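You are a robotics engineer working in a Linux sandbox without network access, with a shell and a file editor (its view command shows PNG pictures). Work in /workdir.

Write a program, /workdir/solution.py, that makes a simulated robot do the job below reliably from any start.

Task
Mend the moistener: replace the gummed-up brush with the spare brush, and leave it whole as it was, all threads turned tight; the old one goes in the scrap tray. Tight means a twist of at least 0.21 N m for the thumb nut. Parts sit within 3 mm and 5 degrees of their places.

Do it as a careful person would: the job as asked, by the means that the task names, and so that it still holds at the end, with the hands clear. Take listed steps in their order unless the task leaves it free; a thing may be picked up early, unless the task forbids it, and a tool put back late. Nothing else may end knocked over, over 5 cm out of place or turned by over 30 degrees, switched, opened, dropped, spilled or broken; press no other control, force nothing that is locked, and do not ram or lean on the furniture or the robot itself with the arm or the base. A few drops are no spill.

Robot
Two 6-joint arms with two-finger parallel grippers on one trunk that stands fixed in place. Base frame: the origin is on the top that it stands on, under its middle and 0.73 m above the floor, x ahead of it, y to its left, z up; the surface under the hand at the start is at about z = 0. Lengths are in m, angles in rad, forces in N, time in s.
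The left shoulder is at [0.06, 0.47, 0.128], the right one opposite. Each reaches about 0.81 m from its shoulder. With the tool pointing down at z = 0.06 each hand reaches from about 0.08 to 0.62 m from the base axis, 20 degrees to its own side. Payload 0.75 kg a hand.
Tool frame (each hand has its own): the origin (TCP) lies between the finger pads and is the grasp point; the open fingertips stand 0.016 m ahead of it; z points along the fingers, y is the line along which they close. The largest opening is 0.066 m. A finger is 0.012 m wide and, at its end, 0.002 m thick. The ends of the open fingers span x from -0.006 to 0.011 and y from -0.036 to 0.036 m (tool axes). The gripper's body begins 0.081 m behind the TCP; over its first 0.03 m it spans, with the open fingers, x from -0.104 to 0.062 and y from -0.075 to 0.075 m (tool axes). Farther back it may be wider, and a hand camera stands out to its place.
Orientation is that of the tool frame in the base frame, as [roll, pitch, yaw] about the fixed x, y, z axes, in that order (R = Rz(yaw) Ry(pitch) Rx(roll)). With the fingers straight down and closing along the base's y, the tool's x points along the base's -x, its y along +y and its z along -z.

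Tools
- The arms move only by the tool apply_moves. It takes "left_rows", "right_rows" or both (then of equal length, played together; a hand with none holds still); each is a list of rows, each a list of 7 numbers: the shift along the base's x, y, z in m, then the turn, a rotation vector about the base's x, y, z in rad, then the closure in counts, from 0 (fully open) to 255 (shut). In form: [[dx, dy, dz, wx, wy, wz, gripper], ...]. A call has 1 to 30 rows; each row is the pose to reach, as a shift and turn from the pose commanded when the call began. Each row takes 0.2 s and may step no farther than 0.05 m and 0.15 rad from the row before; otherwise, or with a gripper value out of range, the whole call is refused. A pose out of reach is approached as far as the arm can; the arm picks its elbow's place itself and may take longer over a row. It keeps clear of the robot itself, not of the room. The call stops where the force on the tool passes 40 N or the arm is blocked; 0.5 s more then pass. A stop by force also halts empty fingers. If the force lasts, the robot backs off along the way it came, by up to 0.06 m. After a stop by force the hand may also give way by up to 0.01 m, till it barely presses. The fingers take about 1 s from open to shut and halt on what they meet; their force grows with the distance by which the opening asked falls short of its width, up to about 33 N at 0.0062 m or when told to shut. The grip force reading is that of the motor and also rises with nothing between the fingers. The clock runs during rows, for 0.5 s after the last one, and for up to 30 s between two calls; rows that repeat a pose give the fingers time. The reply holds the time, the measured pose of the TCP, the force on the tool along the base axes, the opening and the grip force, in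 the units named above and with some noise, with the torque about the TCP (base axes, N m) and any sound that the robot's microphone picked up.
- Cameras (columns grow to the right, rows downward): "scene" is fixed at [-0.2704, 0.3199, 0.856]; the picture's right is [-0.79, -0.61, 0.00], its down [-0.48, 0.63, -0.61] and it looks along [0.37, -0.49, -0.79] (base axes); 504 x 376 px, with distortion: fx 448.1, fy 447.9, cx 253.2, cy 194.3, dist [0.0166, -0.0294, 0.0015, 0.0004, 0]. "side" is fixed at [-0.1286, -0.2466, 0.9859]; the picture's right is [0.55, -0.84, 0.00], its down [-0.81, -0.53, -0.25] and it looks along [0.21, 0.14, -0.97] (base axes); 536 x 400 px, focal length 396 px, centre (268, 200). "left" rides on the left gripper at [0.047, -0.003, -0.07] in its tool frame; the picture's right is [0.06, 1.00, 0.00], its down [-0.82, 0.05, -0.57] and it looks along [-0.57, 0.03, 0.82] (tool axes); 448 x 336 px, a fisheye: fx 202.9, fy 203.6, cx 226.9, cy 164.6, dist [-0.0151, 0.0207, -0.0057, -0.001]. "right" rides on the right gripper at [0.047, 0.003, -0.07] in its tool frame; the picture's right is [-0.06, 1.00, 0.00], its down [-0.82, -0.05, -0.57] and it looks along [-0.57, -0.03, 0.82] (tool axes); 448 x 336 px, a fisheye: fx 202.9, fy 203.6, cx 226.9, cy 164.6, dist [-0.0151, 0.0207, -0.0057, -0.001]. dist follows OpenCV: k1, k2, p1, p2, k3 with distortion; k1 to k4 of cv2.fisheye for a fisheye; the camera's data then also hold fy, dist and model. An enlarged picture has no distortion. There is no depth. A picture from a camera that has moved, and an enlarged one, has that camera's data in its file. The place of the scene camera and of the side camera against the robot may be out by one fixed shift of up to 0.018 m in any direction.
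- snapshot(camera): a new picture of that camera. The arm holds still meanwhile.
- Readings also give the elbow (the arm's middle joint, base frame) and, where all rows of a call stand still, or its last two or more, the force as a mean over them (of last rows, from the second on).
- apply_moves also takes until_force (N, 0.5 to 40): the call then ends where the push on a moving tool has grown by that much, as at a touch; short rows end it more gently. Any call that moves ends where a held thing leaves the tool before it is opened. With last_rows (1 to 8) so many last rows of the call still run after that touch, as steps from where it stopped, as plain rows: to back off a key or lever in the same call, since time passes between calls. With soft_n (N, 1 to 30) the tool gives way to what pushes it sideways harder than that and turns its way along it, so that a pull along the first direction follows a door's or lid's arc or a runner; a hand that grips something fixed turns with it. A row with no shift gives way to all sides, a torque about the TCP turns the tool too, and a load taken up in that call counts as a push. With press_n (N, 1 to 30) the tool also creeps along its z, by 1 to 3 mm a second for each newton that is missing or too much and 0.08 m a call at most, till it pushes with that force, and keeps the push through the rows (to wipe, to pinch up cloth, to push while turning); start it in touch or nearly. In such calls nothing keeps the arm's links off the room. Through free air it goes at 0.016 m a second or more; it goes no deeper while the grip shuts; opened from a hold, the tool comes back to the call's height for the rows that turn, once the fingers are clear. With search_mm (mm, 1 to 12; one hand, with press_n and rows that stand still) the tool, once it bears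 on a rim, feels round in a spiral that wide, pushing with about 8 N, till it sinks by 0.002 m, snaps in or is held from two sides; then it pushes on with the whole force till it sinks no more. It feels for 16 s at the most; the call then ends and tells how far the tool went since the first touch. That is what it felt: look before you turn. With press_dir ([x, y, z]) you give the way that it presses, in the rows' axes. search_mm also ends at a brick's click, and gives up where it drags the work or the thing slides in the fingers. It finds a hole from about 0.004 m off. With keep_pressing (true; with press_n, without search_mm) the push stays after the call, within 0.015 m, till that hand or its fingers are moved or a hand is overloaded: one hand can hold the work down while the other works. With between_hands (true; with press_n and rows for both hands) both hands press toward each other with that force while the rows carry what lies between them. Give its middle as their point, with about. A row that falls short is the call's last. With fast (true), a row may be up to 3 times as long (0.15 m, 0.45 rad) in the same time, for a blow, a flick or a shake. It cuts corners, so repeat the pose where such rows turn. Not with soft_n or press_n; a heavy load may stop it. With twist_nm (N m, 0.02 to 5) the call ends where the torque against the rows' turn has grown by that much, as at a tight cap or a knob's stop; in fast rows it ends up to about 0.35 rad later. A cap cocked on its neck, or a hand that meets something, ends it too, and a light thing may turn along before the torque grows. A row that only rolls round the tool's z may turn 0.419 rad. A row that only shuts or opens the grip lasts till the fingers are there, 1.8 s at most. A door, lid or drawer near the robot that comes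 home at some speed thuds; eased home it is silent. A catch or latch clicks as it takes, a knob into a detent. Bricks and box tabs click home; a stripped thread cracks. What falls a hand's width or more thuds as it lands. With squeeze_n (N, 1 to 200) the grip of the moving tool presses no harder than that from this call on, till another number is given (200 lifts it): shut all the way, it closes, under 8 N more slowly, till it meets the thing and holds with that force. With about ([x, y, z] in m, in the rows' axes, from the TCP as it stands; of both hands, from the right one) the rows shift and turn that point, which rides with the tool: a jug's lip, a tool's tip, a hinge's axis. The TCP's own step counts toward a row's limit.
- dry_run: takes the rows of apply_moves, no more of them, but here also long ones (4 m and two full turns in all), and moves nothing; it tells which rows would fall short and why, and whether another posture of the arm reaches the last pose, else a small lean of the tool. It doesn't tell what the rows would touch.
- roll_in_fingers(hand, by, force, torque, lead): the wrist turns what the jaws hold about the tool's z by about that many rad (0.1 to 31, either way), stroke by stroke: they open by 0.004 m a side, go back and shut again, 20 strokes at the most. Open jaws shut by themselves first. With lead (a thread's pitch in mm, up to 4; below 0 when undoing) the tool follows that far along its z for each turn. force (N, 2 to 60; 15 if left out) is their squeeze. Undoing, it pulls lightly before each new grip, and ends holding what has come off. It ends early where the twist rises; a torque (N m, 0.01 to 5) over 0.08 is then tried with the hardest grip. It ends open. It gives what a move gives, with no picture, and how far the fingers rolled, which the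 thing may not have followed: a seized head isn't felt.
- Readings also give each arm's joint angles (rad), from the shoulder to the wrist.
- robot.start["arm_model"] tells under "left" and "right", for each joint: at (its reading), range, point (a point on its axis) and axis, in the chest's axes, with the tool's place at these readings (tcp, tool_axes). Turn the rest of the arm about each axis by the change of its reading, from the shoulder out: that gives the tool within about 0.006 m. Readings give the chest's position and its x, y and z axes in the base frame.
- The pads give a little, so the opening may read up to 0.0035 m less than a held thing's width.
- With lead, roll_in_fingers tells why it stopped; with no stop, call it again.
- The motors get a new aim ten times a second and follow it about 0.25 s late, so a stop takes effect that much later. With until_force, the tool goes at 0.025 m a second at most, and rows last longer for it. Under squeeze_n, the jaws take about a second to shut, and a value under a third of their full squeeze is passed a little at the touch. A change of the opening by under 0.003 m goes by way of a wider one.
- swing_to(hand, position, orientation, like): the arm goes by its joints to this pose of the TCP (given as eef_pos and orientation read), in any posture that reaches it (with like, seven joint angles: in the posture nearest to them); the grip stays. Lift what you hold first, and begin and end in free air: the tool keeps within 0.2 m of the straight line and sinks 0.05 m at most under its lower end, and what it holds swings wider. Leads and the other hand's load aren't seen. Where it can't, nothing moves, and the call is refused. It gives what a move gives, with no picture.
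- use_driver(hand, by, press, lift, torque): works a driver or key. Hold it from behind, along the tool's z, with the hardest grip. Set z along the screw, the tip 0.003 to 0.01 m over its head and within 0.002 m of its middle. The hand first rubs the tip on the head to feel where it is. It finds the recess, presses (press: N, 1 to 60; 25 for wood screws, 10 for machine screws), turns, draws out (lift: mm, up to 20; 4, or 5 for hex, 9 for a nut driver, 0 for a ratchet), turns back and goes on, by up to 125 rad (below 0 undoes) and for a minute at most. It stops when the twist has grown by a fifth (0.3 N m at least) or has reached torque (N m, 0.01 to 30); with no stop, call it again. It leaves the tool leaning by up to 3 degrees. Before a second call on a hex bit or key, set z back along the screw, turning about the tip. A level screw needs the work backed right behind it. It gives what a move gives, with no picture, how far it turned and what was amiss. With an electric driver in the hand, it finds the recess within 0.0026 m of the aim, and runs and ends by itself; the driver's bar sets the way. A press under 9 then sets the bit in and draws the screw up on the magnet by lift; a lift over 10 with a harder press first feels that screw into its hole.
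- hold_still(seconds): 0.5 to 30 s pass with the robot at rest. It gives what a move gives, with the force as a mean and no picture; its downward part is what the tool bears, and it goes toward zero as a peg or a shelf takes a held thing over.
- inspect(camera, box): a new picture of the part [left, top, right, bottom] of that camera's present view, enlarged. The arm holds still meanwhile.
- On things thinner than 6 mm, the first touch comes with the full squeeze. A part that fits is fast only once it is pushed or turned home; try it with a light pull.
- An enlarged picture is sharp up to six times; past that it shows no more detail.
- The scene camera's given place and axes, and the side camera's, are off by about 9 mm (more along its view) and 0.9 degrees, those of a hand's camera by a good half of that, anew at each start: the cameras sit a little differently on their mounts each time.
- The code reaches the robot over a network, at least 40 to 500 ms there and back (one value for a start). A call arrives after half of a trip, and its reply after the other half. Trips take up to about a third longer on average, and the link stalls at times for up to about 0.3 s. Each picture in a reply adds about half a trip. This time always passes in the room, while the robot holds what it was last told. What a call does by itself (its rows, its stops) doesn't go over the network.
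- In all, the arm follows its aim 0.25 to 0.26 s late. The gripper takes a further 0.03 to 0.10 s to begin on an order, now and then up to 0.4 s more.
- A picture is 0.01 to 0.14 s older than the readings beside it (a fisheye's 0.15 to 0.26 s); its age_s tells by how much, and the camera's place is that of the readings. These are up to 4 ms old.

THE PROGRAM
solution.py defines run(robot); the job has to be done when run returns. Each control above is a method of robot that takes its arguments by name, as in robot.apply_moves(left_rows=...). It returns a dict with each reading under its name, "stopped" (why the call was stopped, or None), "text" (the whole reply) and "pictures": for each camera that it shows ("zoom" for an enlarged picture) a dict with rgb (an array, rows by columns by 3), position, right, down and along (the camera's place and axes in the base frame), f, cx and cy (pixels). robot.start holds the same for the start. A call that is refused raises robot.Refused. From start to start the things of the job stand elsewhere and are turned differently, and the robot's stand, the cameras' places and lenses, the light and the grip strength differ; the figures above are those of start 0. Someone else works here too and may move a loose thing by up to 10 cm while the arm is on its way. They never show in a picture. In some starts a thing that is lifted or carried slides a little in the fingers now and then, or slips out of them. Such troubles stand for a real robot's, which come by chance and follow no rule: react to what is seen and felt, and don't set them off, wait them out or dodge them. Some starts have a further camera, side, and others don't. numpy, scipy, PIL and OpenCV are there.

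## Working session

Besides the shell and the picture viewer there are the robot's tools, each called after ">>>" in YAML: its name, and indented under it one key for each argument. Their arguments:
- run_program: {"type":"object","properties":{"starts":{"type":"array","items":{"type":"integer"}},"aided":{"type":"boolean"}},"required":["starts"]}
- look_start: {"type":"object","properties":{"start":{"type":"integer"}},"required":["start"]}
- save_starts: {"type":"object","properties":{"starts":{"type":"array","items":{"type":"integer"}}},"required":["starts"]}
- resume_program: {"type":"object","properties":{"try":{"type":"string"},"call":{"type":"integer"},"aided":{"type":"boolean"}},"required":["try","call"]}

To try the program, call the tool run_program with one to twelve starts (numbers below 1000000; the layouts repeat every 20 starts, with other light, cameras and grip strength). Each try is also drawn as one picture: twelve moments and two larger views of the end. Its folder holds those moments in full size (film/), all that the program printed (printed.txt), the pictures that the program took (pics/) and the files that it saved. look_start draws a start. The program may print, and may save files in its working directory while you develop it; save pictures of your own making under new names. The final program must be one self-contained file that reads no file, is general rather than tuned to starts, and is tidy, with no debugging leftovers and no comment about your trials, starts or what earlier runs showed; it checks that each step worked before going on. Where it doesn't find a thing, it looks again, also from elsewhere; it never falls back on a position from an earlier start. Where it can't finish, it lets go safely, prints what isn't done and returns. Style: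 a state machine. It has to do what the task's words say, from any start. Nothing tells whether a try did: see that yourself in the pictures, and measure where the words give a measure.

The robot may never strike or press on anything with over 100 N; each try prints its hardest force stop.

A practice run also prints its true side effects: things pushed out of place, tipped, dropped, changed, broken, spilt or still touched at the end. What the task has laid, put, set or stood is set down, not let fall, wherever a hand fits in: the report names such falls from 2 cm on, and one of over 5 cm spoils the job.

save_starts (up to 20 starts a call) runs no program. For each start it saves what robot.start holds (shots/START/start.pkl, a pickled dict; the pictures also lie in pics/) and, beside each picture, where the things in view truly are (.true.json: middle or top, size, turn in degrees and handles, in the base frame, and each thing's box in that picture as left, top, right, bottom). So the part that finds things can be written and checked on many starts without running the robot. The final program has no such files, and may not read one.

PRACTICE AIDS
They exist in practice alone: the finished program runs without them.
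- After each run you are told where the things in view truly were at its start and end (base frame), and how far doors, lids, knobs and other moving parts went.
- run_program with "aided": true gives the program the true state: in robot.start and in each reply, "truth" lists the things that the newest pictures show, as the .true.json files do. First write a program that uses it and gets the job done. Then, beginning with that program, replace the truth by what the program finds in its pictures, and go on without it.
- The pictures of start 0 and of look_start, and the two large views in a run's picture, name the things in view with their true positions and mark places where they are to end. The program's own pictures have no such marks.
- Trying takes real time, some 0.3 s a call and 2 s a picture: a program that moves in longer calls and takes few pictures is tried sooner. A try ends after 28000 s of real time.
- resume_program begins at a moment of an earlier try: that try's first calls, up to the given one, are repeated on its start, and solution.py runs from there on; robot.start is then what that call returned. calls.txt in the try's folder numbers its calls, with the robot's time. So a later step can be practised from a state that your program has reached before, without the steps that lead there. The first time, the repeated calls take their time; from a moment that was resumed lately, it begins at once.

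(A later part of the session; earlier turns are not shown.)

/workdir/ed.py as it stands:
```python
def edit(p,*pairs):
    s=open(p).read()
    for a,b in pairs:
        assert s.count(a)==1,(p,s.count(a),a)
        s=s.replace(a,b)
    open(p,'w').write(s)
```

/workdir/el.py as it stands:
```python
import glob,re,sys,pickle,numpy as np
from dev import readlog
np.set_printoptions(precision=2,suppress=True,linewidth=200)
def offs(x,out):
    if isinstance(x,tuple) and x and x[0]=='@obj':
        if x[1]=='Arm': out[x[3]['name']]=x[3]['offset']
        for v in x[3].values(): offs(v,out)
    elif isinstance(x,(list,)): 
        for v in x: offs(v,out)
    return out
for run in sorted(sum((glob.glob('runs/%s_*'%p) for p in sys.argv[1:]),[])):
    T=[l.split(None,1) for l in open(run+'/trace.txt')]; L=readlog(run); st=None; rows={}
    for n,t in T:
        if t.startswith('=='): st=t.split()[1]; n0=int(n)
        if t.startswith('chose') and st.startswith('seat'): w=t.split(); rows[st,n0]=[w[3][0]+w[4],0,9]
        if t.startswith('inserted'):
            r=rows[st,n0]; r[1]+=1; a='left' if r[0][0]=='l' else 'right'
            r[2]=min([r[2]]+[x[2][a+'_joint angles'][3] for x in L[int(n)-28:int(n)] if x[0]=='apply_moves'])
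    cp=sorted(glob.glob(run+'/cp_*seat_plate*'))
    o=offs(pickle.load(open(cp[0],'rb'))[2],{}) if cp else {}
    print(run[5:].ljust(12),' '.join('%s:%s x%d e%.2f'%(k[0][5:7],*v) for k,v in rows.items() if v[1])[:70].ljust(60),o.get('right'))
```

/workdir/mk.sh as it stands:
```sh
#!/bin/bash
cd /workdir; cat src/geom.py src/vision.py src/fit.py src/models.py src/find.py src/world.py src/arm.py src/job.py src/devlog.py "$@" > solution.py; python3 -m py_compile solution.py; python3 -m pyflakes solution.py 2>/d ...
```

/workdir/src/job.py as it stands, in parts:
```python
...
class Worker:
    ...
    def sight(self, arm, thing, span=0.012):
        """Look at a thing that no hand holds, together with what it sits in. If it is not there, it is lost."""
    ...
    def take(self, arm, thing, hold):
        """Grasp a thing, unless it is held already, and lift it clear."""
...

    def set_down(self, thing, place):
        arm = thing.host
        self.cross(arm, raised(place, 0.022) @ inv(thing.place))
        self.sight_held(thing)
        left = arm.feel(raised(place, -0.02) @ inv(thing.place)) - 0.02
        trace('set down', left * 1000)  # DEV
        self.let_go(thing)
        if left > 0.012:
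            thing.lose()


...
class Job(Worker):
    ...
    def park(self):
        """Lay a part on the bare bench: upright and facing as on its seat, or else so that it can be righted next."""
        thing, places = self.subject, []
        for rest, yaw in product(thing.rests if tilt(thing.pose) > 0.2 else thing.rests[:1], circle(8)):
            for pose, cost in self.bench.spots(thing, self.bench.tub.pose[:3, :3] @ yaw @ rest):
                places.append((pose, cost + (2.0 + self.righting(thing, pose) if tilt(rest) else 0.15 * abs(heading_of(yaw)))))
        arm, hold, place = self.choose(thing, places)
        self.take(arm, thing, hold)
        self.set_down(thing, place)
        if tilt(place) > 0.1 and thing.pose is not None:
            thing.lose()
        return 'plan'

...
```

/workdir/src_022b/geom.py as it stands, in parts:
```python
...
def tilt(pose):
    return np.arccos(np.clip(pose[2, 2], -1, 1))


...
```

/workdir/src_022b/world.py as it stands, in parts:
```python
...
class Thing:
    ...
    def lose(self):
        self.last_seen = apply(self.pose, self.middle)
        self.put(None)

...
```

>>> run_program:
  starts: [55,58,68,57,65,62,61,52,40,43,44,46]
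  aided: true

```text
start 55: the program ran to its end; ended at 1008 s after 738 calls; force stops 0; side effects: none; picture: runs/028_start55/film.png
truly, at the start (base frame, m): clean brush middle [0.208, 0.05, 0.044], turned -90.0 degrees; spare brush middle [0.105, -0.088, 0.042], turned -111.0 degrees; clean brush middle [0.272, 0.05, 0.044], turned -90.0 degrees; keeper plate middle [0.24, 0.05, 0.056], turned -90.0 degrees; thumb nut middle [0.24, -0.026, 0.055], turned -90.0 degrees; gummed-up brush middle [0.24, 0.05, 0.044], turned -90.0 degrees; wet scrap top [0.23, 0.29, 0.004], turned -90.0 degrees; leaflet middle [0.421, 0.104, 0.133], turned -86.0 degrees; scrap tray middle [0.23, 0.29, 0.02], turned -90.0 degrees; brush stand middle [0.105, -0.088, 0.01], turned -111.0 degrees
truly, at the end (base frame, m): clean brush middle [0.208, 0.05, 0.044], turned -90.0 degrees; spare brush middle [0.24, 0.049, 0.044], turned -90.0 degrees; clean brush middle [0.272, 0.05, 0.044], turned -90.0 degrees; keeper plate middle [0.24, 0.05, 0.056], turned -90.0 degrees; thumb nut middle [0.24, -0.026, 0.055], turned 2.0 degrees; gummed-up brush middle [0.232, 0.287, 0.04], turned -90.0 degrees; wet scrap top [0.23, 0.29, 0.004], turned -90.0 degrees; scrap tray middle [0.23, 0.29, 0.02], turned -90.0 degrees; leaflet middle [0.421, 0.104, 0.133], turned -86.0 degrees; brush stand middle [0.105, -0.088, 0.01], turned -111.0 degrees
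INJECT ('spare', 'seat', 0.8) at call 250 [0.218 0.026 0.144]
The spare brush slipped from the fingers.
The moistener is mended.
calls 738 real 2021 {('seat', 'spare brush'): 2}

start 58: the program ran to its end; ended at 803 s after 521 calls; force stops 0; side effects: none; picture: runs/028_start58/film.png
truly, at the start (base frame, m): clean brush middle [0.208, 0.05, 0.044], turned -90.0 degrees; spare brush middle [0.294, -0.211, 0.042], turned -74.0 degrees; clean brush middle [0.272, 0.05, 0.044], turned -90.0 degrees; keeper plate middle [0.24, 0.05, 0.056], turned -90.0 degrees; thumb nut middle [0.24, -0.026, 0.055], turned -90.0 degrees; gummed-up brush middle [0.24, 0.05, 0.044], turned -90.0 degrees; wet scrap top [0.23, 0.29, 0.004], turned -90.0 degrees; leaflet middle [0.442, 0.114, 0.133], turned -94.0 degrees; brush stand middle [0.294, -0.211, 0.01], turned -74.0 degrees; scrap tray middle [0.23, 0.29, 0.02], turned -90.0 degrees
truly, at the end (base frame, m): clean brush middle [0.208, 0.05, 0.044], turned -90.0 degrees; spare brush middle [0.24, 0.05, 0.044], turned 90.0 degrees; clean brush middle [0.272, 0.05, 0.044], turned -90.0 degrees; keeper plate middle [0.241, 0.05, 0.056], turned -90.0 degrees; thumb nut middle [0.24, -0.026, 0.055], turned 6.0 degrees; gummed-up brush middle [0.23, 0.289, 0.04], turned -90.0 degrees; wet scrap top [0.23, 0.29, 0.004], turned -90.0 degrees; scrap tray middle [0.23, 0.29, 0.02], turned -90.0 degrees; brush stand middle [0.294, -0.211, 0.01], turned -74.0 degrees; leaflet middle [0.442, 0.114, 0.133], turned -94.0 degrees; torch middle [0.6, -0.5, 0.022], turned -78.0 degrees
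The moistener is mended.
calls 521 real 1399 {}

start 68: the program ran to its end; ended at 952 s after 597 calls; force stops 0; side effects: none; picture: runs/028_start68/film.png
truly, at the start (base frame, m): clean brush middle [0.258, -0.05, 0.044], turned -90.0 degrees; spare brush middle [0.143, -0.182, 0.042], turned -88.0 degrees; clean brush middle [0.322, -0.05, 0.044], turned -90.0 degrees; keeper plate middle [0.29, -0.05, 0.056], turned -90.0 degrees; thumb nut middle [0.29, -0.126, 0.055], turned -90.0 degrees; gummed-up brush middle [0.29, -0.05, 0.044], turned -90.0 degrees; wet scrap top [0.28, 0.19, 0.004], turned -90.0 degrees; leaflet middle [0.496, 0.064, 0.133], turned -85.0 degrees; scrap tray middle [0.28, 0.19, 0.02], turned -90.0 degrees; brush stand middle [0.143, -0.182, 0.01], turned -88.0 degrees
truly, at the end (base frame, m): clean brush middle [0.258, -0.05, 0.044], turned -90.0 degrees; spare brush middle [0.29, -0.051, 0.044], turned -90.0 degrees; clean brush middle [0.322, -0.05, 0.044], turned -90.0 degrees; keeper plate middle [0.29, -0.051, 0.056], turned -90.0 degrees; thumb nut middle [0.29, -0.126, 0.055], turned -63.0 degrees; gummed-up brush middle [0.28, 0.193, 0.04], turned -91.0 degrees; wet scrap top [0.28, 0.19, 0.004], turned -90.0 degrees; scrap tray middle [0.28, 0.19, 0.02], turned -90.0 degrees; brush stand middle [0.143, -0.184, 0.01], turned -88.0 degrees; leaflet middle [0.496, 0.064, 0.133], turned -85.0 degrees
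INJECT ('spare', 'seat', 1.0) at call 254 [ 0.292 -0.056  0.144]
The spare brush slipped from the fingers.
The moistener is mended.
calls 597 real 1602 {('seat', 'spare brush'): 2}

start 57: the program ran to its end; ended at 890 s after 606 calls; force stops 0; side effects: none; picture: runs/028_start57/film.png
truly, at the start (base frame, m): clean brush middle [0.258, 0.0, 0.044], turned -90.0 degrees; spare brush middle [0.308, -0.21, 0.042], turned -66.0 degrees; clean brush middle [0.322, 0.0, 0.044], turned -90.0 degrees; keeper plate middle [0.29, 0.0, 0.056], turned -90.0 degrees; thumb nut middle [0.29, -0.076, 0.055], turned -90.0 degrees; gummed-up brush middle [0.29, 0.0, 0.044], turned -90.0 degrees; wet scrap top [0.28, 0.24, 0.004], turned -90.0 degrees; brush stand middle [0.308, -0.21, 0.01], turned -66.0 degrees; scrap tray middle [0.28, 0.24, 0.02], turned -90.0 degrees; leaflet middle [0.603, 0.013, 0.133], turned -107.0 degrees
truly, at the end (base frame, m): clean brush middle [0.258, 0.0, 0.044], turned -90.0 degrees; spare brush middle [0.29, 0.0, 0.044], turned -90.0 degrees; clean brush middle [0.322, 0.0, 0.044], turned -90.0 degrees; keeper plate middle [0.29, 0.0, 0.056], turned -90.0 degrees; thumb nut middle [0.29, -0.076, 0.055], turned 177.0 degrees; gummed-up brush middle [0.281, 0.237, 0.04], turned -90.0 degrees; wet scrap top [0.28, 0.24, 0.004], turned -90.0 degrees; scrap tray middle [0.28, 0.24, 0.02], turned -90.0 degrees; brush stand middle [0.308, -0.21, 0.01], turned -66.0 degrees
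INJECT ('nut', 'seat', 0.7) at call 400 [ 0.246 -0.064  0.128]
The thumb nut slipped from the fingers.
The moistener is mended.
calls 606 real 1588 {('park', 'thumb nut'): 2, ('seat', 'thumb nut'): 2}

start 65: the program ran to its end; ended at 824 s after 528 calls; force stops 0; side effects: none; picture: runs/028_start65/film.png
truly, at the start (base frame, m): clean brush middle [0.208, 0.05, 0.044], turned -90.0 degrees; spare brush middle [0.203, -0.16, 0.042], turned -51.0 degrees; clean brush middle [0.272, 0.05, 0.044], turned -90.0 degrees; keeper plate middle [0.24, 0.05, 0.056], turned -90.0 degrees; thumb nut middle [0.24, -0.026, 0.055], turned -90.0 degrees; gummed-up brush middle [0.24, 0.05, 0.044], turned -90.0 degrees; wet scrap top [0.23, 0.29, 0.004], turned -90.0 degrees; leaflet middle [0.534, 0.045, 0.133], turned -94.0 degrees; brush stand middle [0.203, -0.16, 0.01], turned -51.0 degrees; scrap tray middle [0.23, 0.29, 0.02], turned -90.0 degrees
truly, at the end (base frame, m): clean brush middle [0.208, 0.049, 0.044], turned -90.0 degrees; spare brush middle [0.24, 0.049, 0.044], turned -90.0 degrees; clean brush middle [0.272, 0.05, 0.044], turned -90.0 degrees; keeper plate middle [0.24, 0.049, 0.056], turned -90.0 degrees; thumb nut middle [0.24, -0.026, 0.055], turned 138.0 degrees; gummed-up brush middle [0.232, 0.288, 0.04], turned -89.0 degrees; wet scrap top [0.23, 0.29, 0.004], turned -90.0 degrees; scrap tray middle [0.23, 0.29, 0.02], turned -90.0 degrees; brush stand middle [0.203, -0.161, 0.01], turned -51.0 degrees; torch middle [0.6, -0.5, 0.022], turned -78.0 degrees
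Setback in seat: the thumb nut is not where it was.
The moistener is mended.
calls 528 real 1461 {('seat', 'thumb nut'): 2}

start 62: the program ran to its end; ended at 935 s after 733 calls; force stops 0; side effects: none; picture: runs/028_start62/film.png
truly, at the start (base frame, m): clean brush middle [0.208, 0.05, 0.044], turned -90.0 degrees; spare brush middle [0.358, -0.159, 0.042], turned -76.0 degrees; clean brush middle [0.272, 0.05, 0.044], turned -90.0 degrees; keeper plate middle [0.24, 0.05, 0.056], turned -90.0 degrees; thumb nut middle [0.24, -0.026, 0.055], turned -90.0 degrees; gummed-up brush middle [0.24, 0.05, 0.044], turned -90.0 degrees; wet scrap top [0.23, 0.29, 0.004], turned -90.0 degrees; brush stand middle [0.358, -0.159, 0.01], turned -76.0 degrees; leaflet middle [0.589, -0.022, 0.133], turned -80.0 degrees; scrap tray middle [0.23, 0.29, 0.02], turned -90.0 degrees
truly, at the end (base frame, m): clean brush middle [0.208, 0.05, 0.044], turned -90.0 degrees; spare brush middle [0.24, 0.05, 0.044], turned 90.0 degrees; clean brush middle [0.272, 0.05, 0.044], turned -90.0 degrees; keeper plate middle [0.239, 0.051, 0.056], turned -90.0 degrees; thumb nut middle [0.24, -0.026, 0.055], turned -106.0 degrees; gummed-up brush middle [0.23, 0.286, 0.04], turned -91.0 degrees; wet scrap top [0.23, 0.29, 0.004], turned -90.0 degrees; scrap tray middle [0.23, 0.29, 0.02], turned -90.0 degrees; brush stand middle [0.358, -0.159, 0.01], turned -76.0 degrees
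The moistener is mended.
calls 733 real 1672 {}

start 61: the program ran to its end; ended at 1302 s after 950 calls; force stops 0; side effects: none; picture: runs/028_start61/film.png
truly, at the start (base frame, m): clean brush middle [0.258, -0.05, 0.044], turned -90.0 degrees; spare brush middle [0.299, -0.267, 0.042], turned -61.0 degrees; clean brush middle [0.322, -0.05, 0.044], turned -90.0 degrees; keeper plate middle [0.29, -0.05, 0.056], turned -90.0 degrees; thumb nut middle [0.29, -0.126, 0.055], turned -90.0 degrees; gummed-up brush middle [0.29, -0.05, 0.044], turned -90.0 degrees; wet scrap top [0.28, 0.19, 0.004], turned -90.0 degrees; scrap tray middle [0.28, 0.19, 0.02], turned -90.0 degrees; brush stand middle [0.299, -0.267, 0.01], turned -61.0 degrees; leaflet middle [0.619, -0.145, 0.133], turned -77.0 degrees
truly, at the end (base frame, m): clean brush middle [0.258, -0.05, 0.044], turned -90.0 degrees; spare brush middle [0.29, -0.05, 0.044], turned -90.0 degrees; clean brush middle [0.322, -0.05, 0.044], turned -90.0 degrees; keeper plate middle [0.29, -0.05, 0.056], turned -90.0 degrees; thumb nut middle [0.29, -0.126, 0.055], turned 66.0 degrees; gummed-up brush middle [0.282, 0.189, 0.04], turned -89.0 degrees; wet scrap top [0.28, 0.19, 0.004], turned -90.0 degrees; brush stand middle [0.299, -0.267, 0.01], turned -61.0 degrees; scrap tray middle [0.28, 0.19, 0.02], turned -90.0 degrees; leaflet middle [0.619, -0.145, 0.133], turned -77.0 degrees
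INJECT ('nut', 'park', 0.6) at call 126 [ 0.219 -0.085  0.13 ]
The thumb nut slipped from the fingers.
Setback in search: the right hand fell short of its goal.
Setback in search: the right hand fell short of its goal.
Setback in search: the right hand fell short of its goal.
Setback in search: the right hand fell short of its goal.
The moistener is mended.
calls 950 real 2608 {('park', 'thumb nut'): 3, ('search', 'thumb nut'): 6, ('park', 'keeper plate'): 2, ('seat', 'keeper plate'): 2}

start 52: the program ran to its end; ended at 1106 s after 698 calls; force stops 0; side effects: none; picture: runs/028_start52/film.png
truly, at the start (base frame, m): clean brush middle [0.208, 0.05, 0.044], turned -90.0 degrees; spare brush middle [0.128, -0.17, 0.042], turned -59.0 degrees; clean brush middle [0.272, 0.05, 0.044], turned -90.0 degrees; keeper plate middle [0.24, 0.05, 0.056], turned -90.0 degrees; thumb nut middle [0.24, -0.026, 0.055], turned -90.0 degrees; gummed-up brush middle [0.24, 0.05, 0.044], turned -90.0 degrees; wet scrap top [0.23, 0.29, 0.004], turned -90.0 degrees; leaflet middle [0.525, -0.024, 0.133], turned -91.0 degrees; scrap tray middle [0.23, 0.29, 0.02], turned -90.0 degrees; brush stand middle [0.128, -0.17, 0.01], turned -59.0 degrees
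truly, at the end (base frame, m): clean brush middle [0.208, 0.05, 0.044], turned -90.0 degrees; spare brush middle [0.24, 0.049, 0.044], turned -90.0 degrees; clean brush middle [0.272, 0.05, 0.044], turned -90.0 degrees; keeper plate middle [0.24, 0.049, 0.056], turned -90.0 degrees; thumb nut middle [0.24, -0.026, 0.055], turned 55.0 degrees; gummed-up brush middle [0.228, 0.289, 0.04], turned -90.0 degrees; wet scrap top [0.23, 0.29, 0.004], turned -90.0 degrees; scrap tray middle [0.23, 0.29, 0.02], turned -90.0 degrees; brush stand middle [0.128, -0.17, 0.01], turned -59.0 degrees; torch middle [0.6, -0.5, 0.022], turned -78.0 degrees
INJECT ('nut', 'park', 0.8) at call 126 [ 0.24  -0.091  0.072]
The thumb nut slipped from the fingers.
Setback in park: the thumb nut is not where it was.
Setback in seat: the thumb nut is not where it was.
The moistener is mended.
calls 698 real 2292 {('park', 'thumb nut'): 5, ('search', 'thumb nut'): 5, ('seat', 'thumb nut'): 2}

start 40: the program ran to its end; ended at 930 s after 534 calls; force stops 0; side effects: none; picture: runs/028_start40/film.png
truly, at the start (base frame, m): clean brush middle [0.158, -0.05, 0.044], turned -90.0 degrees; spare brush middle [0.062, -0.277, 0.042], turned -77.0 degrees; clean brush middle [0.222, -0.05, 0.044], turned -90.0 degrees; keeper plate middle [0.19, -0.05, 0.056], turned -90.0 degrees; thumb nut middle [0.19, -0.126, 0.055], turned -90.0 degrees; gummed-up brush middle [0.19, -0.05, 0.044], turned -90.0 degrees; wet scrap top [0.18, 0.19, 0.004], turned -90.0 degrees; leaflet middle [0.461, -0.028, 0.133], turned -70.0 degrees; scrap tray middle [0.18, 0.19, 0.02], turned -90.0 degrees; brush stand middle [0.062, -0.277, 0.01], turned -77.0 degrees
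truly, at the end (base frame, m): clean brush middle [0.158, -0.05, 0.044], turned -90.0 degrees; spare brush middle [0.19, -0.05, 0.044], turned -90.0 degrees; clean brush middle [0.222, -0.05, 0.044], turned -90.0 degrees; keeper plate middle [0.191, -0.049, 0.056], turned -90.0 degrees; thumb nut middle [0.19, -0.126, 0.055], turned -87.0 degrees; gummed-up brush middle [0.18, 0.185, 0.04], turned -90.0 degrees; wet scrap top [0.18, 0.19, 0.004], turned -90.0 degrees; scrap tray middle [0.18, 0.19, 0.02], turned -90.0 degrees; brush stand middle [0.062, -0.277, 0.01], turned -77.0 degrees; leaflet middle [0.461, -0.028, 0.133], turned -70.0 degrees
Setback in seat: the thumb nut is not where it was.
The moistener is mended.
calls 534 real 1543 {('seat', 'thumb nut'): 2}

start 43: the program ran to its end; ended at 738 s after 552 calls; force stops 0; side effects: none; picture: runs/028_start43/film.png
truly, at the start (base frame, m): clean brush middle [0.208, 0.0, 0.044], turned -90.0 degrees; spare brush middle [0.296, -0.219, 0.042], turned -89.0 degrees; clean brush middle [0.272, 0.0, 0.044], turned -90.0 degrees; keeper plate middle [0.24, 0.0, 0.056], turned -90.0 degrees; thumb nut middle [0.24, -0.076, 0.055], turned -90.0 degrees; gummed-up brush middle [0.24, 0.0, 0.044], turned -90.0 degrees; wet scrap top [0.23, 0.24, 0.004], turned -90.0 degrees; leaflet middle [0.485, -0.096, 0.133], turned -79.0 degrees; scrap tray middle [0.23, 0.24, 0.02], turned -90.0 degrees; brush stand middle [0.296, -0.219, 0.01], turned -89.0 degrees
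truly, at the end (base frame, m): clean brush middle [0.208, -0.001, 0.044], turned -90.0 degrees; spare brush middle [0.24, -0.001, 0.044], turned -90.0 degrees; clean brush middle [0.272, -0.001, 0.044], turned -90.0 degrees; keeper plate middle [0.241, -0.001, 0.056], turned -90.0 degrees; thumb nut middle [0.24, -0.076, 0.055], turned -84.0 degrees; gummed-up brush middle [0.23, 0.24, 0.04], turned -89.0 degrees; wet scrap top [0.23, 0.24, 0.004], turned -90.0 degrees; scrap tray middle [0.23, 0.24, 0.02], turned -90.0 degrees; brush stand middle [0.296, -0.219, 0.01], turned -89.0 degrees; leaflet middle [0.485, -0.096, 0.133], turned -79.0 degrees
The moistener is mended.
calls 552 real 1407 {}

start 44: the program ran to its end; ended at 767 s after 556 calls; force stops 0; side effects: none; picture: runs/028_start44/film.png
truly, at the start (base frame, m): clean brush middle [0.258, -0.1, 0.044], turned -90.0 degrees; spare brush middle [0.192, -0.26, 0.042], turned -59.0 degrees; clean brush middle [0.322, -0.1, 0.044], turned -90.0 degrees; keeper plate middle [0.29, -0.1, 0.056], turned -90.0 degrees; thumb nut middle [0.29, -0.176, 0.055], turned -90.0 degrees; gummed-up brush middle [0.29, -0.1, 0.044], turned -90.0 degrees; wet scrap top [0.28, 0.14, 0.004], turned -90.0 degrees; scrap tray middle [0.28, 0.14, 0.02], turned -90.0 degrees; leaflet middle [0.615, 0.005, 0.133], turned -81.0 degrees; brush stand middle [0.192, -0.26, 0.01], turned -59.0 degrees
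truly, at the end (base frame, m): clean brush middle [0.258, -0.1, 0.044], turned -90.0 degrees; spare brush middle [0.29, -0.101, 0.044], turned -90.0 degrees; clean brush middle [0.322, -0.1, 0.044], turned -90.0 degrees; keeper plate middle [0.29, -0.1, 0.056], turned -90.0 degrees; thumb nut middle [0.29, -0.176, 0.055], turned -82.0 degrees; gummed-up brush middle [0.281, 0.141, 0.04], turned -90.0 degrees; wet scrap top [0.28, 0.14, 0.004], turned -90.0 degrees; brush stand middle [0.192, -0.26, 0.01], turned -59.0 degrees; scrap tray middle [0.28, 0.14, 0.02], turned -90.0 degrees
The moistener is mended.
calls 556 real 1480 {}

start 46: the program ran to its end; ended at 856 s after 523 calls; force stops 0; side effects: none; picture: runs/028_start46/film.png
truly, at the start (base frame, m): clean brush middle [0.208, 0.0, 0.044], turned -90.0 degrees; spare brush middle [0.192, -0.208, 0.042], turned -106.0 degrees; clean brush middle [0.272, 0.0, 0.044], turned -90.0 degrees; keeper plate middle [0.24, 0.0, 0.056], turned -90.0 degrees; thumb nut middle [0.24, -0.076, 0.055], turned -90.0 degrees; gummed-up brush middle [0.24, 0.0, 0.044], turned -90.0 degrees; wet scrap top [0.23, 0.24, 0.004], turned -90.0 degrees; leaflet middle [0.435, -0.001, 0.133], turned -98.0 degrees; scrap tray middle [0.23, 0.24, 0.02], turned -90.0 degrees; brush stand middle [0.192, -0.208, 0.01], turned -106.0 degrees
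truly, at the end (base frame, m): clean brush middle [0.208, 0.0, 0.044], turned -90.0 degrees; spare brush middle [0.24, -0.001, 0.044], turned -90.0 degrees; clean brush middle [0.272, -0.001, 0.044], turned -90.0 degrees; keeper plate middle [0.24, -0.001, 0.056], turned -90.0 degrees; thumb nut middle [0.24, -0.076, 0.055], turned 8.0 degrees; gummed-up brush middle [0.229, 0.238, 0.04], turned -90.0 degrees; wet scrap top [0.23, 0.24, 0.004], turned -90.0 degrees; scrap tray middle [0.23, 0.24, 0.02], turned -90.0 degrees; brush stand middle [0.192, -0.208, 0.01], turned -106.0 degrees; leaflet middle [0.435, -0.001, 0.133], turned -98.0 degrees
The moistener is mended.
calls 523 real 1447 {}
```

```bash
cd /workdir && cp -r src src_028 && for r in runs/028_*; do echo -n "${r:9} : "; grep " twist " $r/trace.txt | awk '{printf "%.2f ", $3}' | cut -c1-210; done; python3 el.py 028 2>&1 | tail -14 | cut -c1-200
```

```text
start40 : 0.36 0.32 0.42 0.43 0.44 0.40 0.40 0.36 0.37 0.38 0.38 0.49 0.51 0.53 
start43 : 0.25 0.26 0.32 0.24 0.26 0.28 0.36 0.39 0.49 0.55 
start44 : 0.27 0.39 0.38 0.43 0.46 0.36 0.38 0.41 0.37 0.36 0.50 0.56 
start46 : 0.26 0.28 0.33 0.40 0.39 0.49 0.50 0.56 
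start52 : 0.30 0.29 0.26 0.27 0.34 0.28 0.39 0.40 0.42 0.50 0.50 
start55 : 0.20 0.19 0.15 0.22 0.27 0.36 0.39 0.41 0.39 0.46 0.43 0.47 0.49 0.49 0.49 0.43 0.35 0.40 0.29 0.41 0.49 0.56 
start57 : 0.36 0.34 0.49 0.47 0.37 0.37 0.34 0.27 0.27 0.35 0.41 0.48 0.50 0.51 
start58 : 0.24 0.25 0.28 0.36 0.38 0.41 0.43 0.47 0.43 0.51 0.45 0.44 0.43 0.33 0.35 0.30 0.40 0.45 0.50 0.53 
start61 : 0.37 0.38 0.31 0.38 0.42 0.43 0.38 0.49 0.49 0.47 0.47 0.24 0.43 0.45 0.41 0.42 0.47 0.41 0.59 
start62 : 0.29 0.31 0.34 0.35 0.40 0.42 0.42 0.46 0.47 0.50 0.53 
start65 : 0.22 0.20 0.21 0.27 0.29 0.32 0.40 0.34 0.41 0.44 0.54 0.50 
start68 : 0.28 0.26 0.34 0.47 0.50 0.53 
028_start40  sp:r4 x1 e1.23 pl:r0 x1 e1.24 nu:r0 x1 e1.81                 [ 0.02  0.   -0.   -0.07  0.01  0.02]
028_start43  sp:r0 x1 e1.05 pl:l0 x2 e1.42 nu:r0 x1 e1.49                 [ 0.   -0.01  0.02 -0.01  0.01 -0.01]
028_start44  sp:r0 x1 e1.46 pl:r0 x1 e1.24 nu:r0 x3 e1.76                 [-0.   -0.01  0.01  0.01 -0.03  0.02]
028_start46  sp:r0 x1 e1.04 pl:l4 x1 e1.39 nu:r0 x1 e1.50                 [ 0.03 -0.04  0.03 -0.05 -0.05  0.08]
028_start52  sp:r1 x1 e0.83 pl:l0 x1 e1.63 nu:r1 x1 e1.66                 [ 0.    0.01 -0.01  0.01  0.02 -0.02]
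028_start55  sp:r2 x1 e1.04 pl:l4 x1 e1.65 nu:r0 x4 e1.22                 [-0.01 -0.01 -0.01  0.07 -0.03 -0.01]
028_start57  sp:r0 x1 e0.85 pl:l0 x1 e1.31 nu:r2 x1 e0.99                 [ 0.02 -0.01  0.01 -0.03  0.02 -0.05]
028_start58  sp:r1 x1 e0.94 pl:l4 x1 e1.63 nu:r0 x1 e1.25                 [ 0.02  0.   -0.01 -0.03 -0.04  0.04]
028_start61  sp:r0 x1 e1.24 pl:l0 x1 e1.02 pl:r0 x6 e0.86 nu:r0 x1 e1.55  [-0.02 -0.01  0.    0.05  0.01  0.04]
028_start62  sp:r1 x6 e0.88 pl:l0 x1 e1.65 nu:r0 x2 e1.19                 [ 0.03  0.02 -0.02 -0.12 -0.01  0.04]
028_start65  sp:r1 x1 e0.83 pl:l0 x1 e1.62 nu:r0 x1 e1.07                 [-0.01 -0.03  0.02  0.07 -0.01  0.05]
028_start68  sp:r1 x1 e1.35 pl:l4 x1 e1.03 nu:r0 x1 e1.57                 [-0.   -0.01  0.01 -0.01 -0.03  0.01]
```

```bash
cd /workdir && grep -vE " feel | stroke | twist " runs/028_start61/trace.txt | sed -n '/INJECT/,$p' | cut -c1-190 | head -90
```

```text
126 INJECT ('nut', 'park', 0.6)
129 == search_nut real 433 cpu 57
132 candidate thumb nut -0.018 [ 0.659 -0.037 -0.007] 1.25 1.62
132 candidate thumb nut -0.018 [ 0.714 -0.02  -0.041] -0.501 1.58
132 candidate thumb nut -0.018 [ 0.722 -0.025 -0.046] -1.67 1.58
132 candidate thumb nut -0.018 [ 0.731 -0.022 -0.051] 2.65 1.64
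136 candidate thumb nut 0.642 [-0.133 -0.048 -0.054] -3.1 3.07
138 == search_nut real 491 cpu 70
142 candidate thumb nut 0.689 [ 0.685 -0.031 -0.023] 1.84 1.6
142 candidate thumb nut -0.018 [ 0.668 -0.021 -0.013] -0.897 1.61
142 candidate thumb nut -0.018 [ 0.707 -0.023 -0.036] 2.4 1.6
142 candidate thumb nut -0.018 [ 0.678 -0.032 -0.018] 2.55 1.61
146 candidate thumb nut 0.635 [-0.121 -0.049 -0.043] -3.03 3.07
148 == search_nut real 572 cpu 91
151 candidate thumb nut -0.018 [ 0.68  -0.024 -0.032] 0.108 0.116
151 candidate thumb nut -0.018 [ 0.735 -0.019 -0.051] 2.08 1.62
151 candidate thumb nut -0.018 [ 0.694 -0.027 -0.027] 2.65 1.66
151 candidate thumb nut -0.018 [ 0.71  -0.018 -0.036] 2.81 1.59
155 candidate thumb nut 0.724 [ 0.67  -0.005 -0.018] 2.73 1.62
155 candidate thumb nut 0.624 [-0.134 -0.047 -0.056] -3.07 3.05
157 == search_nut real 653 cpu 114
161 candidate thumb nut -0.018 [ 0.662 -0.021 -0.01 ] -0.619 1.64
161 candidate thumb nut -0.018 [ 0.691 -0.028 -0.025] 2.05 1.63
161 candidate thumb nut -0.018 [ 0.714 -0.022 -0.04 ] 2.1 1.56
161 candidate thumb nut -0.018 [ 0.69  -0.031 -0.026] 1.42 1.63
165 candidate thumb nut 0.647 [-0.121 -0.05  -0.041] -3.06 3.1
167 == search_nut real 700 cpu 128
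170 candidate thumb nut -0.018 [ 0.672 -0.036 -0.014] 1.26 1.63
170 candidate thumb nut -0.018 [ 0.705 -0.022 -0.033] -1.73 1.61
170 candidate thumb nut -0.018 [ 0.73  -0.022 -0.048] -2.61 1.6
170 candidate thumb nut -0.018 [ 0.7   -0.02  -0.032] 2.76 1.62
173 candidate thumb nut 0.636 [ 0.36   0.152 -0.011] -1.53 1.51
177 candidate thumb nut 0.615 [-0.129 -0.049 -0.05 ] -3 3.1
183 confirm thumb nut 0.658 [-0.072 -0.078  0.011] 3.08 3.11 [(np.float64(1.02), np.float64(3.11)), (np.float64(1.04), np.float64(3.11)), (np.float64(0.29), np.float64(1.68)), (np.float64(0.
183      truth [-0.068, -0.076, 0.013] 151 180
183 == park_nut real 846 cpu 160
183 chose thumb nut right 7 4.9 [ 0.218 -0.309  0.014] -0.842 1.57
190 saw thumb nut 0.777 [-0.  10.9  2.8] [-2.2 28.6 31.5]
193 saw thumb nut 0.524 [ 0.8  5.1 -3. ] [29.8 -3.8 16.3]
205 took thumb nut 0.0266 [ 2.2 -6.4  1.1] [15.9 12.9 -1.2]
211 saw thumb nut 0.74 [ 2.5 -0.1 -7.3] [-3.4 -1.4  5.2]
217 saw thumb nut 0.664 [0.282 0.012 0.66 ] [-0.3 40.5  0.3]
224 set down 1.68
226 == search_nut real 1185 cpu 229
230 candidate thumb nut 0.624 [ 0.217 -0.31   0.   ] -2.41 1.59
234 confirm thumb nut 0.835 [ 0.216 -0.305  0.013] 0.631 1.54 [(np.float64(1.0), np.float64(1.52)), (np.float64(1.2), np.float64(1.54)), (np.float64(1.05), np.float64(1.57)), (np.float64(1.1
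234      truth [0.222, -0.306, 0.014] 43 90
234 == park_nut real 1277 cpu 251
234 chose thumb nut right 3 1.77 [ 0.18 -0.26  0.  ] -0.0567 0
239 saw thumb nut 0.702 [5.2 1.  6.8] [-41.9 -35.1  25.3]
242 saw thumb nut 0.493 [ 2.6 -2.4 -1.8] [ 20.6  16.3 -23.1]
253 took thumb nut 0.0264 [-0.5  0.1 -1.1] [ 2.4 -1.6  1.9]
258 saw thumb nut 0.659 [ 1.9 -0.1 -4.5] [-0.1 44.7  0.2]
263 saw thumb nut 0.637 [ 0.244 -0.041 -0.15 ] [-0.115  0.063  0.257]
270 set down 0.0125
272 == park_plate real 1429 cpu 308
272 chose keeper plate left 0 0.584 [ 0.14 -0.1   0.  ] -0.0567 0
279 saw moistener 0.848 [ 1.3  2.1 -0.1] [  3.7 -13.7   3.1]
282 saw moistener 0.802 [ 0.098 -0.203 -0.602] [3.9 3.6 0.5]
295 took keeper plate 0.0112 [-0.8  0.5 -2.7] [-2.9 -0.   1.3]
303 saw keeper plate 0.822 [-0.584 -0.13  -0.566] [-0.5  9.7 -0.3]
307 saw keeper plate 0.809 [0.137 0.134 0.203] [-2.6 -8.3 -0.4]
317 set down -0.0756
319 == scrap_gummed-up real 1500 cpu 317
319 chose gummed-up brush left 2 0.441 [ 0.277  0.195 -0.005] 3.09 0.00802
325 saw moistener 0.816 [ 3.1 -1.9  0.6] [-10.5  -9.7   0.6]
328 saw moistener 0.626 [ 0.216 -0.336 -0.727] [-8.  10.   2.5]
339 took gummed-up brush 0.0118 [-0.6  0.6 -1.7] [-3.  -1.4 -1.7]
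347 saw gummed-up brush 0.683 [-0.645 -0.072  0.084] [ -6.1 -29.8   7.4]
351 saw scrap tray 0.685 [ 1.1 -6.2  5. ] [-35.6  -5.4  -3.3]
354 saw gummed-up brush 0.625 [-0.6  0.2  1.6] [ 5.  47.9  2.7]
361 set down 1.41
363 == seat_spare real 1565 cpu 327
363 chose spare brush right 0 0.0816 [ 0.287 -0.048  0.008] -0.0567 0
369 saw moistener 0.759 [-3.1 -2.5 -1.1] [-40.8  -8.9  -0.1]
373 saw brush stand 0.757 [ 0.1 -2.  -2. ] [ 9.6 -4.3 -1.2]
376 saw brush stand 0.557 [ 0.2 -0.2 -2.1] [  0.8 -12.3  -5.1]
386 took spare brush 0.0117 [ 0.688 -0.369  0.369] [ 6.8 -1.2  1.2]
392 saw spare brush 0.72 [ 0.2 -0.2 -3. ] [  0.6 -10.3   2.4]
398 saw moistener 0.751 [-0.057  0.176  0.577] [ 1.  -8.3  1.1]
400 saw spare brush 0.725 [ 0.056  0.032 -0.115] [ 1.7 -3.2  0.5]
416 saw moistener 0.814 [ 0.3   -0.254 -0.501] [ 1.2  6.4 -4.6]
418 saw spare brush 0.704 [ 0.001 -0.158 -0.002] [ 6.9 -0.1  1.5]
434 saw spare brush 0.756 [-0.015  0.135  0.014] [ -3.7 -13.1  -5. ]
434 inserted [ 0.4  1.   0.1 16.   1.1  0.8]
438 saw moistener 0.737 [ 0.059 -0.23  -0.662] [-1.9  0.8 -0.2]
440 saw spare brush 0.718 [ 0.958  0.186 -0.649] [  9.9 -36.2   2. ]
440 == seat_plate real 1680 cpu 347
440 chose keeper plate left 0 0.235 [ 0.287 -0.048  0.038] -0.0567 0
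448 saw moistener 0.777 [-2.2  2.5  0.6] [13.4  2.1 -0.3]
```

```bash
cd /workdir && python3 - <<'EOF'
from ed import edit
edit('src/job.py',
('''    def set_down(self, thing, place):
        arm = thing.host
''','''    def set_down(self, thing, place):
        """Lay a held thing at a place, and see that it stays there."""
        arm = thing.host
'''),
('''        if left > 0.012:
            thing.lose()
''','''        if left > 0.012 or tilt(place) > 0.1:
            thing.lose()
        else:
            self.sight(arm, thing)
'''),
('''        self.set_down(thing, place)
        if tilt(place) > 0.1 and thing.pose is not None:
            thing.lose()
''','''        self.set_down(thing, place)
'''))
EOF
for f in geom vision fit models find world arm job; do awk -v f=$f 'length($0)>120 && $0 !~ /# DEV/ {n++} END{print f, n+0}' src/$f.py; done; for f in geom vision fit models find world arm job; do awk -v f=$f 'length($0)>130 && $0 !~ /# DEV/ {print f":"NR": "length($0)}' src/$f.py; done | tr '\n' ' '; python3 -m black --version; python3 -m pycodestyle --version; python3 -m pyflakes --version
```

```text
geom 0
vision 1
fit 3
models 5
find 9
world 10
arm 8
job 24
models:23: 135 models:32: 137 models:74: 139 find:19: 135 find:25: 131 world:6: 132 world:44: 135 world:214: 136 arm:139: 134 arm:203: 147 job:27: 137 job:77: 133 job:90: 136 job:136: 132 job:139: 144 job:324: 134 job:393: 134 
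python3.13: No module named black
python3.13: No module named pycodestyle
python3.13: No module named pyflakes
```

```bash
cd /workdir && python3 - <<'EOF'
from ed import edit
edit('src/job.py',
('''        if left > 0.012 or tilt(place) > 0.1:
''','''        if left > 0.012:
'''),
('''        self.take(arm, thing, hold)
        self.set_down(thing, place)
''','''        self.take(arm, thing, hold)
        self.set_down(thing, place)
        if tilt(place) > 0.1 and thing.pose is not None:
            thing.lose()
'''))
EOF
for f in geom vision fit models find world arm job; do awk -v f=$f 'length($0)>120 && $0 !~ /# DEV/ {print f":"NR":"$0}' src/$f.py; done
```

```text
vision:4:TO_TINT = np.array([[1 / 3, 1.0, -0.5], [1 / 3, 0.0, 1.0], [1 / 3, -1.0, -0.5]])    # log RGB to brightness, warmth, greenness
fit:15:GOOD_FIT = 0.45                                              # the least share of an outline that a picture must bear out
fit:163:        merit = np.where((here >= before) & (here > after), here, 0) * np.exp(-0.5 * (offsets / (reach * self.grain)) ** 2)
fit:166:        shift = offsets[best[1]] + 0.5 * self.grain * np.clip(0.5 * (a - c) / np.minimum(a - 2 * b + c, -1e-9), -0.5, 0.5)
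models:23:        solids += [prism(disc(post), FLOOR_Z, PLATE_Z, 'steel', 0.3, (0, y)), prism(disc(0.004), PLATE_Z, top, 'ferrule', 0.7, (0, y))]
models:32:    solids += [prism(oblong((b - a) / 2, slot_y), 0.0, 0.004, 'steel', at=((a + b) / 2, 0)) for a, b in zip(borders[::2], borders[1::2])]
models:50:TUFTS = [prism(disc(0.0016, 8), 0.0717, 0.072, 'tuft', 0.3, (x, 0.00395 * k)) for x in (-0.0026, 0.0026) for k in range(-7, 8)]
models:74:FINGER_SHAPE = [(TIP, -0.0015, 0.0087, -0.0003, 0.0006), (-0.025, -0.0163, 0.0175, 0.0039, 0.0175), (-0.081, -0.042, 0.0247, 0.006, 0.042)]
models:75:FINGER_MASK = [(TIP + 0.001, -0.0023, 0.0097, -0.001, 0.0015), (-0.025, -0.0173, 0.0187, 0.003, 0.02),     # a little too large
find:19:        explained = np.max([enlarged(ndimage.maximum_filter(material == k, blur)) * self.fits[..., k] for k in np.unique(material)], 0)
find:25:        _, _, stats, middles = cv2.connectedComponentsWithStats(cv2.morphologyEx(mask, cv2.MORPH_CLOSE, np.ones((3, 3), np.uint8)))
find:29:        """A table's value under each point of a skin at each pose, and the pixels that the point covers (0 if unseen)."""
find:49:    """Evenly spread points of a body's side that faces the camera, their materials, and the area that each stands for."""
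find:60:    return apply(inv(pose), rays[hit] * depth[hit, None]), material[hit], size.prod() * (seen.mean(0) @ along / count) ** 2
find:72:        poses = np.array([frame(shift) @ nudged(pose, np.r_[0, 0, 0, turn], pivot) for shift, turn in zip(shifts, turns)])
find:109:            if len(starts) < 2 + len(levels) and all(np.linalg.norm(difference(pose, other)[3:]) > 0.4 for other in starts):
find:113:            pose, agreement = refine([view], solids, pose, scene, [0.01] * 3 + list(looseness), (5, 4, 3, 2), pivot=pivot)
find:114:            found.append((view.pose @ pose, agreement * min(1.0, evidence.colouring(skin_of(solids, pose), pose) / 0.55)))
world:6:    lines = [np.linspace(a, b, 2 + int(np.linalg.norm(b - a) / spacing)) for solid in solids for a, b in solid.corners[solid.edges]]
world:10:FINGERS = np.vstack([cloud(finger_pair(0.001, FINGER_SHAPE, 'black'), 0.005) * [share, 1, 1] for share in (1.0, 0.6, 0.2)])
world:42:PLATE_HOLDS = [hold for heading in (0, np.pi) for hold in pinches((0, TAB_Y, 0.02), heading, (0, 17, -17, 30), 0.005, 0.0116)]
world:44:               + pinches((0, 0, 0.044), 0, (0, -45, -50), 0.002, 0.061, 0.6) + pinches((0, 0, 0.044), 0, (90, -90), 0.004, 0.061, 0.3))
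world:104:        self.plate = Thing('keeper plate', PLATE, 'yellow', PLATE_HOLDS, seat=frame([0, 0, PLATE_Z]), levels=(0.056, 0.028))
world:135:        """Map the bench from views, each listed with the fingers that it shows; unknown things are taken to be steep."""
world:152:        bulky = depth(depth(~ndimage.binary_opening(covered, np.ones((4, 4)))) < 0.07) > 0.07      # with its gaps filled
world:158:        """How far some points of a hand, at the worst of its poses, reach into the margin round bulky unknown things."""
world:214:        return thing.host is None and (tilt(thing.pose) > 0.2 or self.gap(apply(thing.pose, thing.cloud), [self.tub, self.tray]) < 0.005
world:227:            if np.linalg.norm(shift[:2]) < 0.0045 and -0.006 - play[0] < shift[2] < 0.006 and np.linalg.norm(miss[3:]) < play[1]:
arm:61:        joints, found = self.chain.inverse(frame(-self.shift) @ pose, (self.joints if near is None else near) + self.offset)
arm:73:        """Send rows and keep track of the commanded pose. With push, a joint that lags is taken to press on something."""
arm:74:        reply = self.robot.apply_moves(**{self.name + '_rows': [[*map(float, row), self.closure] for row in rows]}, **options)
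arm:131:        """Poses along the way to a goal, bowed aside by a share of its length, with the wrist turning as its joints allow."""
arm:139:                      self.chain.forward(self.joints + self.offset + share * turn)[:3, :3]) for share in np.arange(count + 1) / count]
arm:193:        return View(self.robot.inspect(camera=self.name, box=box.ravel().tolist())['pictures']['zoom'], self.camera, whole)
arm:199:        """Find where the camera sits on its mount, from the open fingertips; returns how clearly they showed, 0 to 1."""
arm:203:                for depth in np.linspace(-0.036, 0.036, 13) for pose in seek(whole, FINGERTIPS, frame([0, 0, depth]) @ given, 0.02, [0.0], 1, PAD)]
job:27:        solids = [solid for thing in things for solid in placed(thing.solids + thing.trim * (len(things) == 1), inv(guess) @ thing.pose)]
job:46:        """Set the arm's idea of where its hand is by the moistener, which is fixed to the bench; returns whether seen."""
job:71:        change = self.measure(arm, [thing], backed(arm.pose @ frame(PAD), 0.006), [0.004, 0.001, 0.005, 0.012, 0.05, 0.015],
job:77:        """How ill a pose suits an arm: near the end of a joint's range, the pole or a bulky thing, or far over on the other side."""
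job:83:        return (np.maximum([0.1, 0.1, 0.65, 1.4, 0.15, 0.5] - room, 0) @ [5, 5, 4, 2, 3, 2] + 3 * max(0.6 - joints[4], 0)
job:90:        return np.vstack([hand_cloud(arm.width)] + [apply(thing.place, thing.cloud) for thing in self.bench.parts if thing.host is arm])
job:102:        route = min((option for option in routes if not option[1] or self.strain(arm, option[0][len(option[0]) // 2]) < 1.0),
job:136:            hands = [hand_pose([*(point[:2] + shift * unit(toward)), point[2] + height], heading + turn) for turn, shift in choices]
job:139:                options.append((0.4 * abs(np.sin(turn)) + 8 * shift + 5 * rise + self.strain(arm, raised(hand, rise)), arm, raised(hand, rise)))
job:183:        """The opening that leaves the fingers most room on their way to a hold on a thing at a pose; None if there is none."""
job:194:        """Those of some places, each a pose and a cost, at which a hold keeps the hand steep, at a cost for its lean."""
job:270:        thing.host, thing.place = arm, pad @ frame(miss[:3, 3] * [1, 0, 1], rot(rotvec(miss) * [0, 1, 0])) @ inv(hold.pose @ pad)
job:323:    TIGHT, FIRM = 0.35, 0.5                                    # twists read at the wrist: surely over 0.21 N m; aimed at
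job:324:    NUDGES = 0.0012 * np.array([[0, 0], [0, 0], [1, 0], [-1, 0], [0, 1], [0, -1], [1.5, 1.5], [-1.5, -1.5], [1.5, -1.5], [-1.5, 1.5]])
job:351:                 (bench.plate.host is bench.tub, 'the keeper plate is not on'), (self.tight, 'the thumb nut is not tight')]
job:367:            if (thing is not old and bench.in_the_way(thing)) or (thing is self.stranded and thing.root not in (tub, bench.tray)):
job:393:            if arm.calibrate() < 0.72 and not any(arm.calibrate() >= 0.72 for _ in self.lookouts(arm)) and arm.mount_merit < GOOD_FIT:
job:402:        solids = thing.solids + [solid for other in bench.group(thing)[1:] for solid in placed(other.solids, other.place)]
job:419:        arm = self.hover(middle, 0.11, heading_of(rough) + thing.aspect + (self.visits['search', thing] - 1) * np.pi / 2)
job:430:        views = [whole, arm.zoom(whole, apply(inv(arm.camera) @ found[0][0], 1.2 * corners(solids) - 0.2 * thing.middle))]
job:435:            pose, agreement = refine(views, solids + thing.trim, inv(arm.camera) @ start, scene, [0.01] * 3 + [loose, loose, 0.1],
job:471:            if self.hover(middle, 0.11, heading_of(bench.tub.pose), [arm]) and not self.sight_moistener(arm, middle, 0.03, 0.035):
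job:486:                places.append((pose, cost + (2.0 + self.righting(thing, pose) if tilt(rest) else 0.15 * abs(heading_of(yaw)))))
job:593:        nut.place[2, 3] = np.clip(nut.place[2, 3] + LEAD * (before - arm.joints[5]) / (2 * np.pi), NUT_Z, NUT_Z + THREAD)
```

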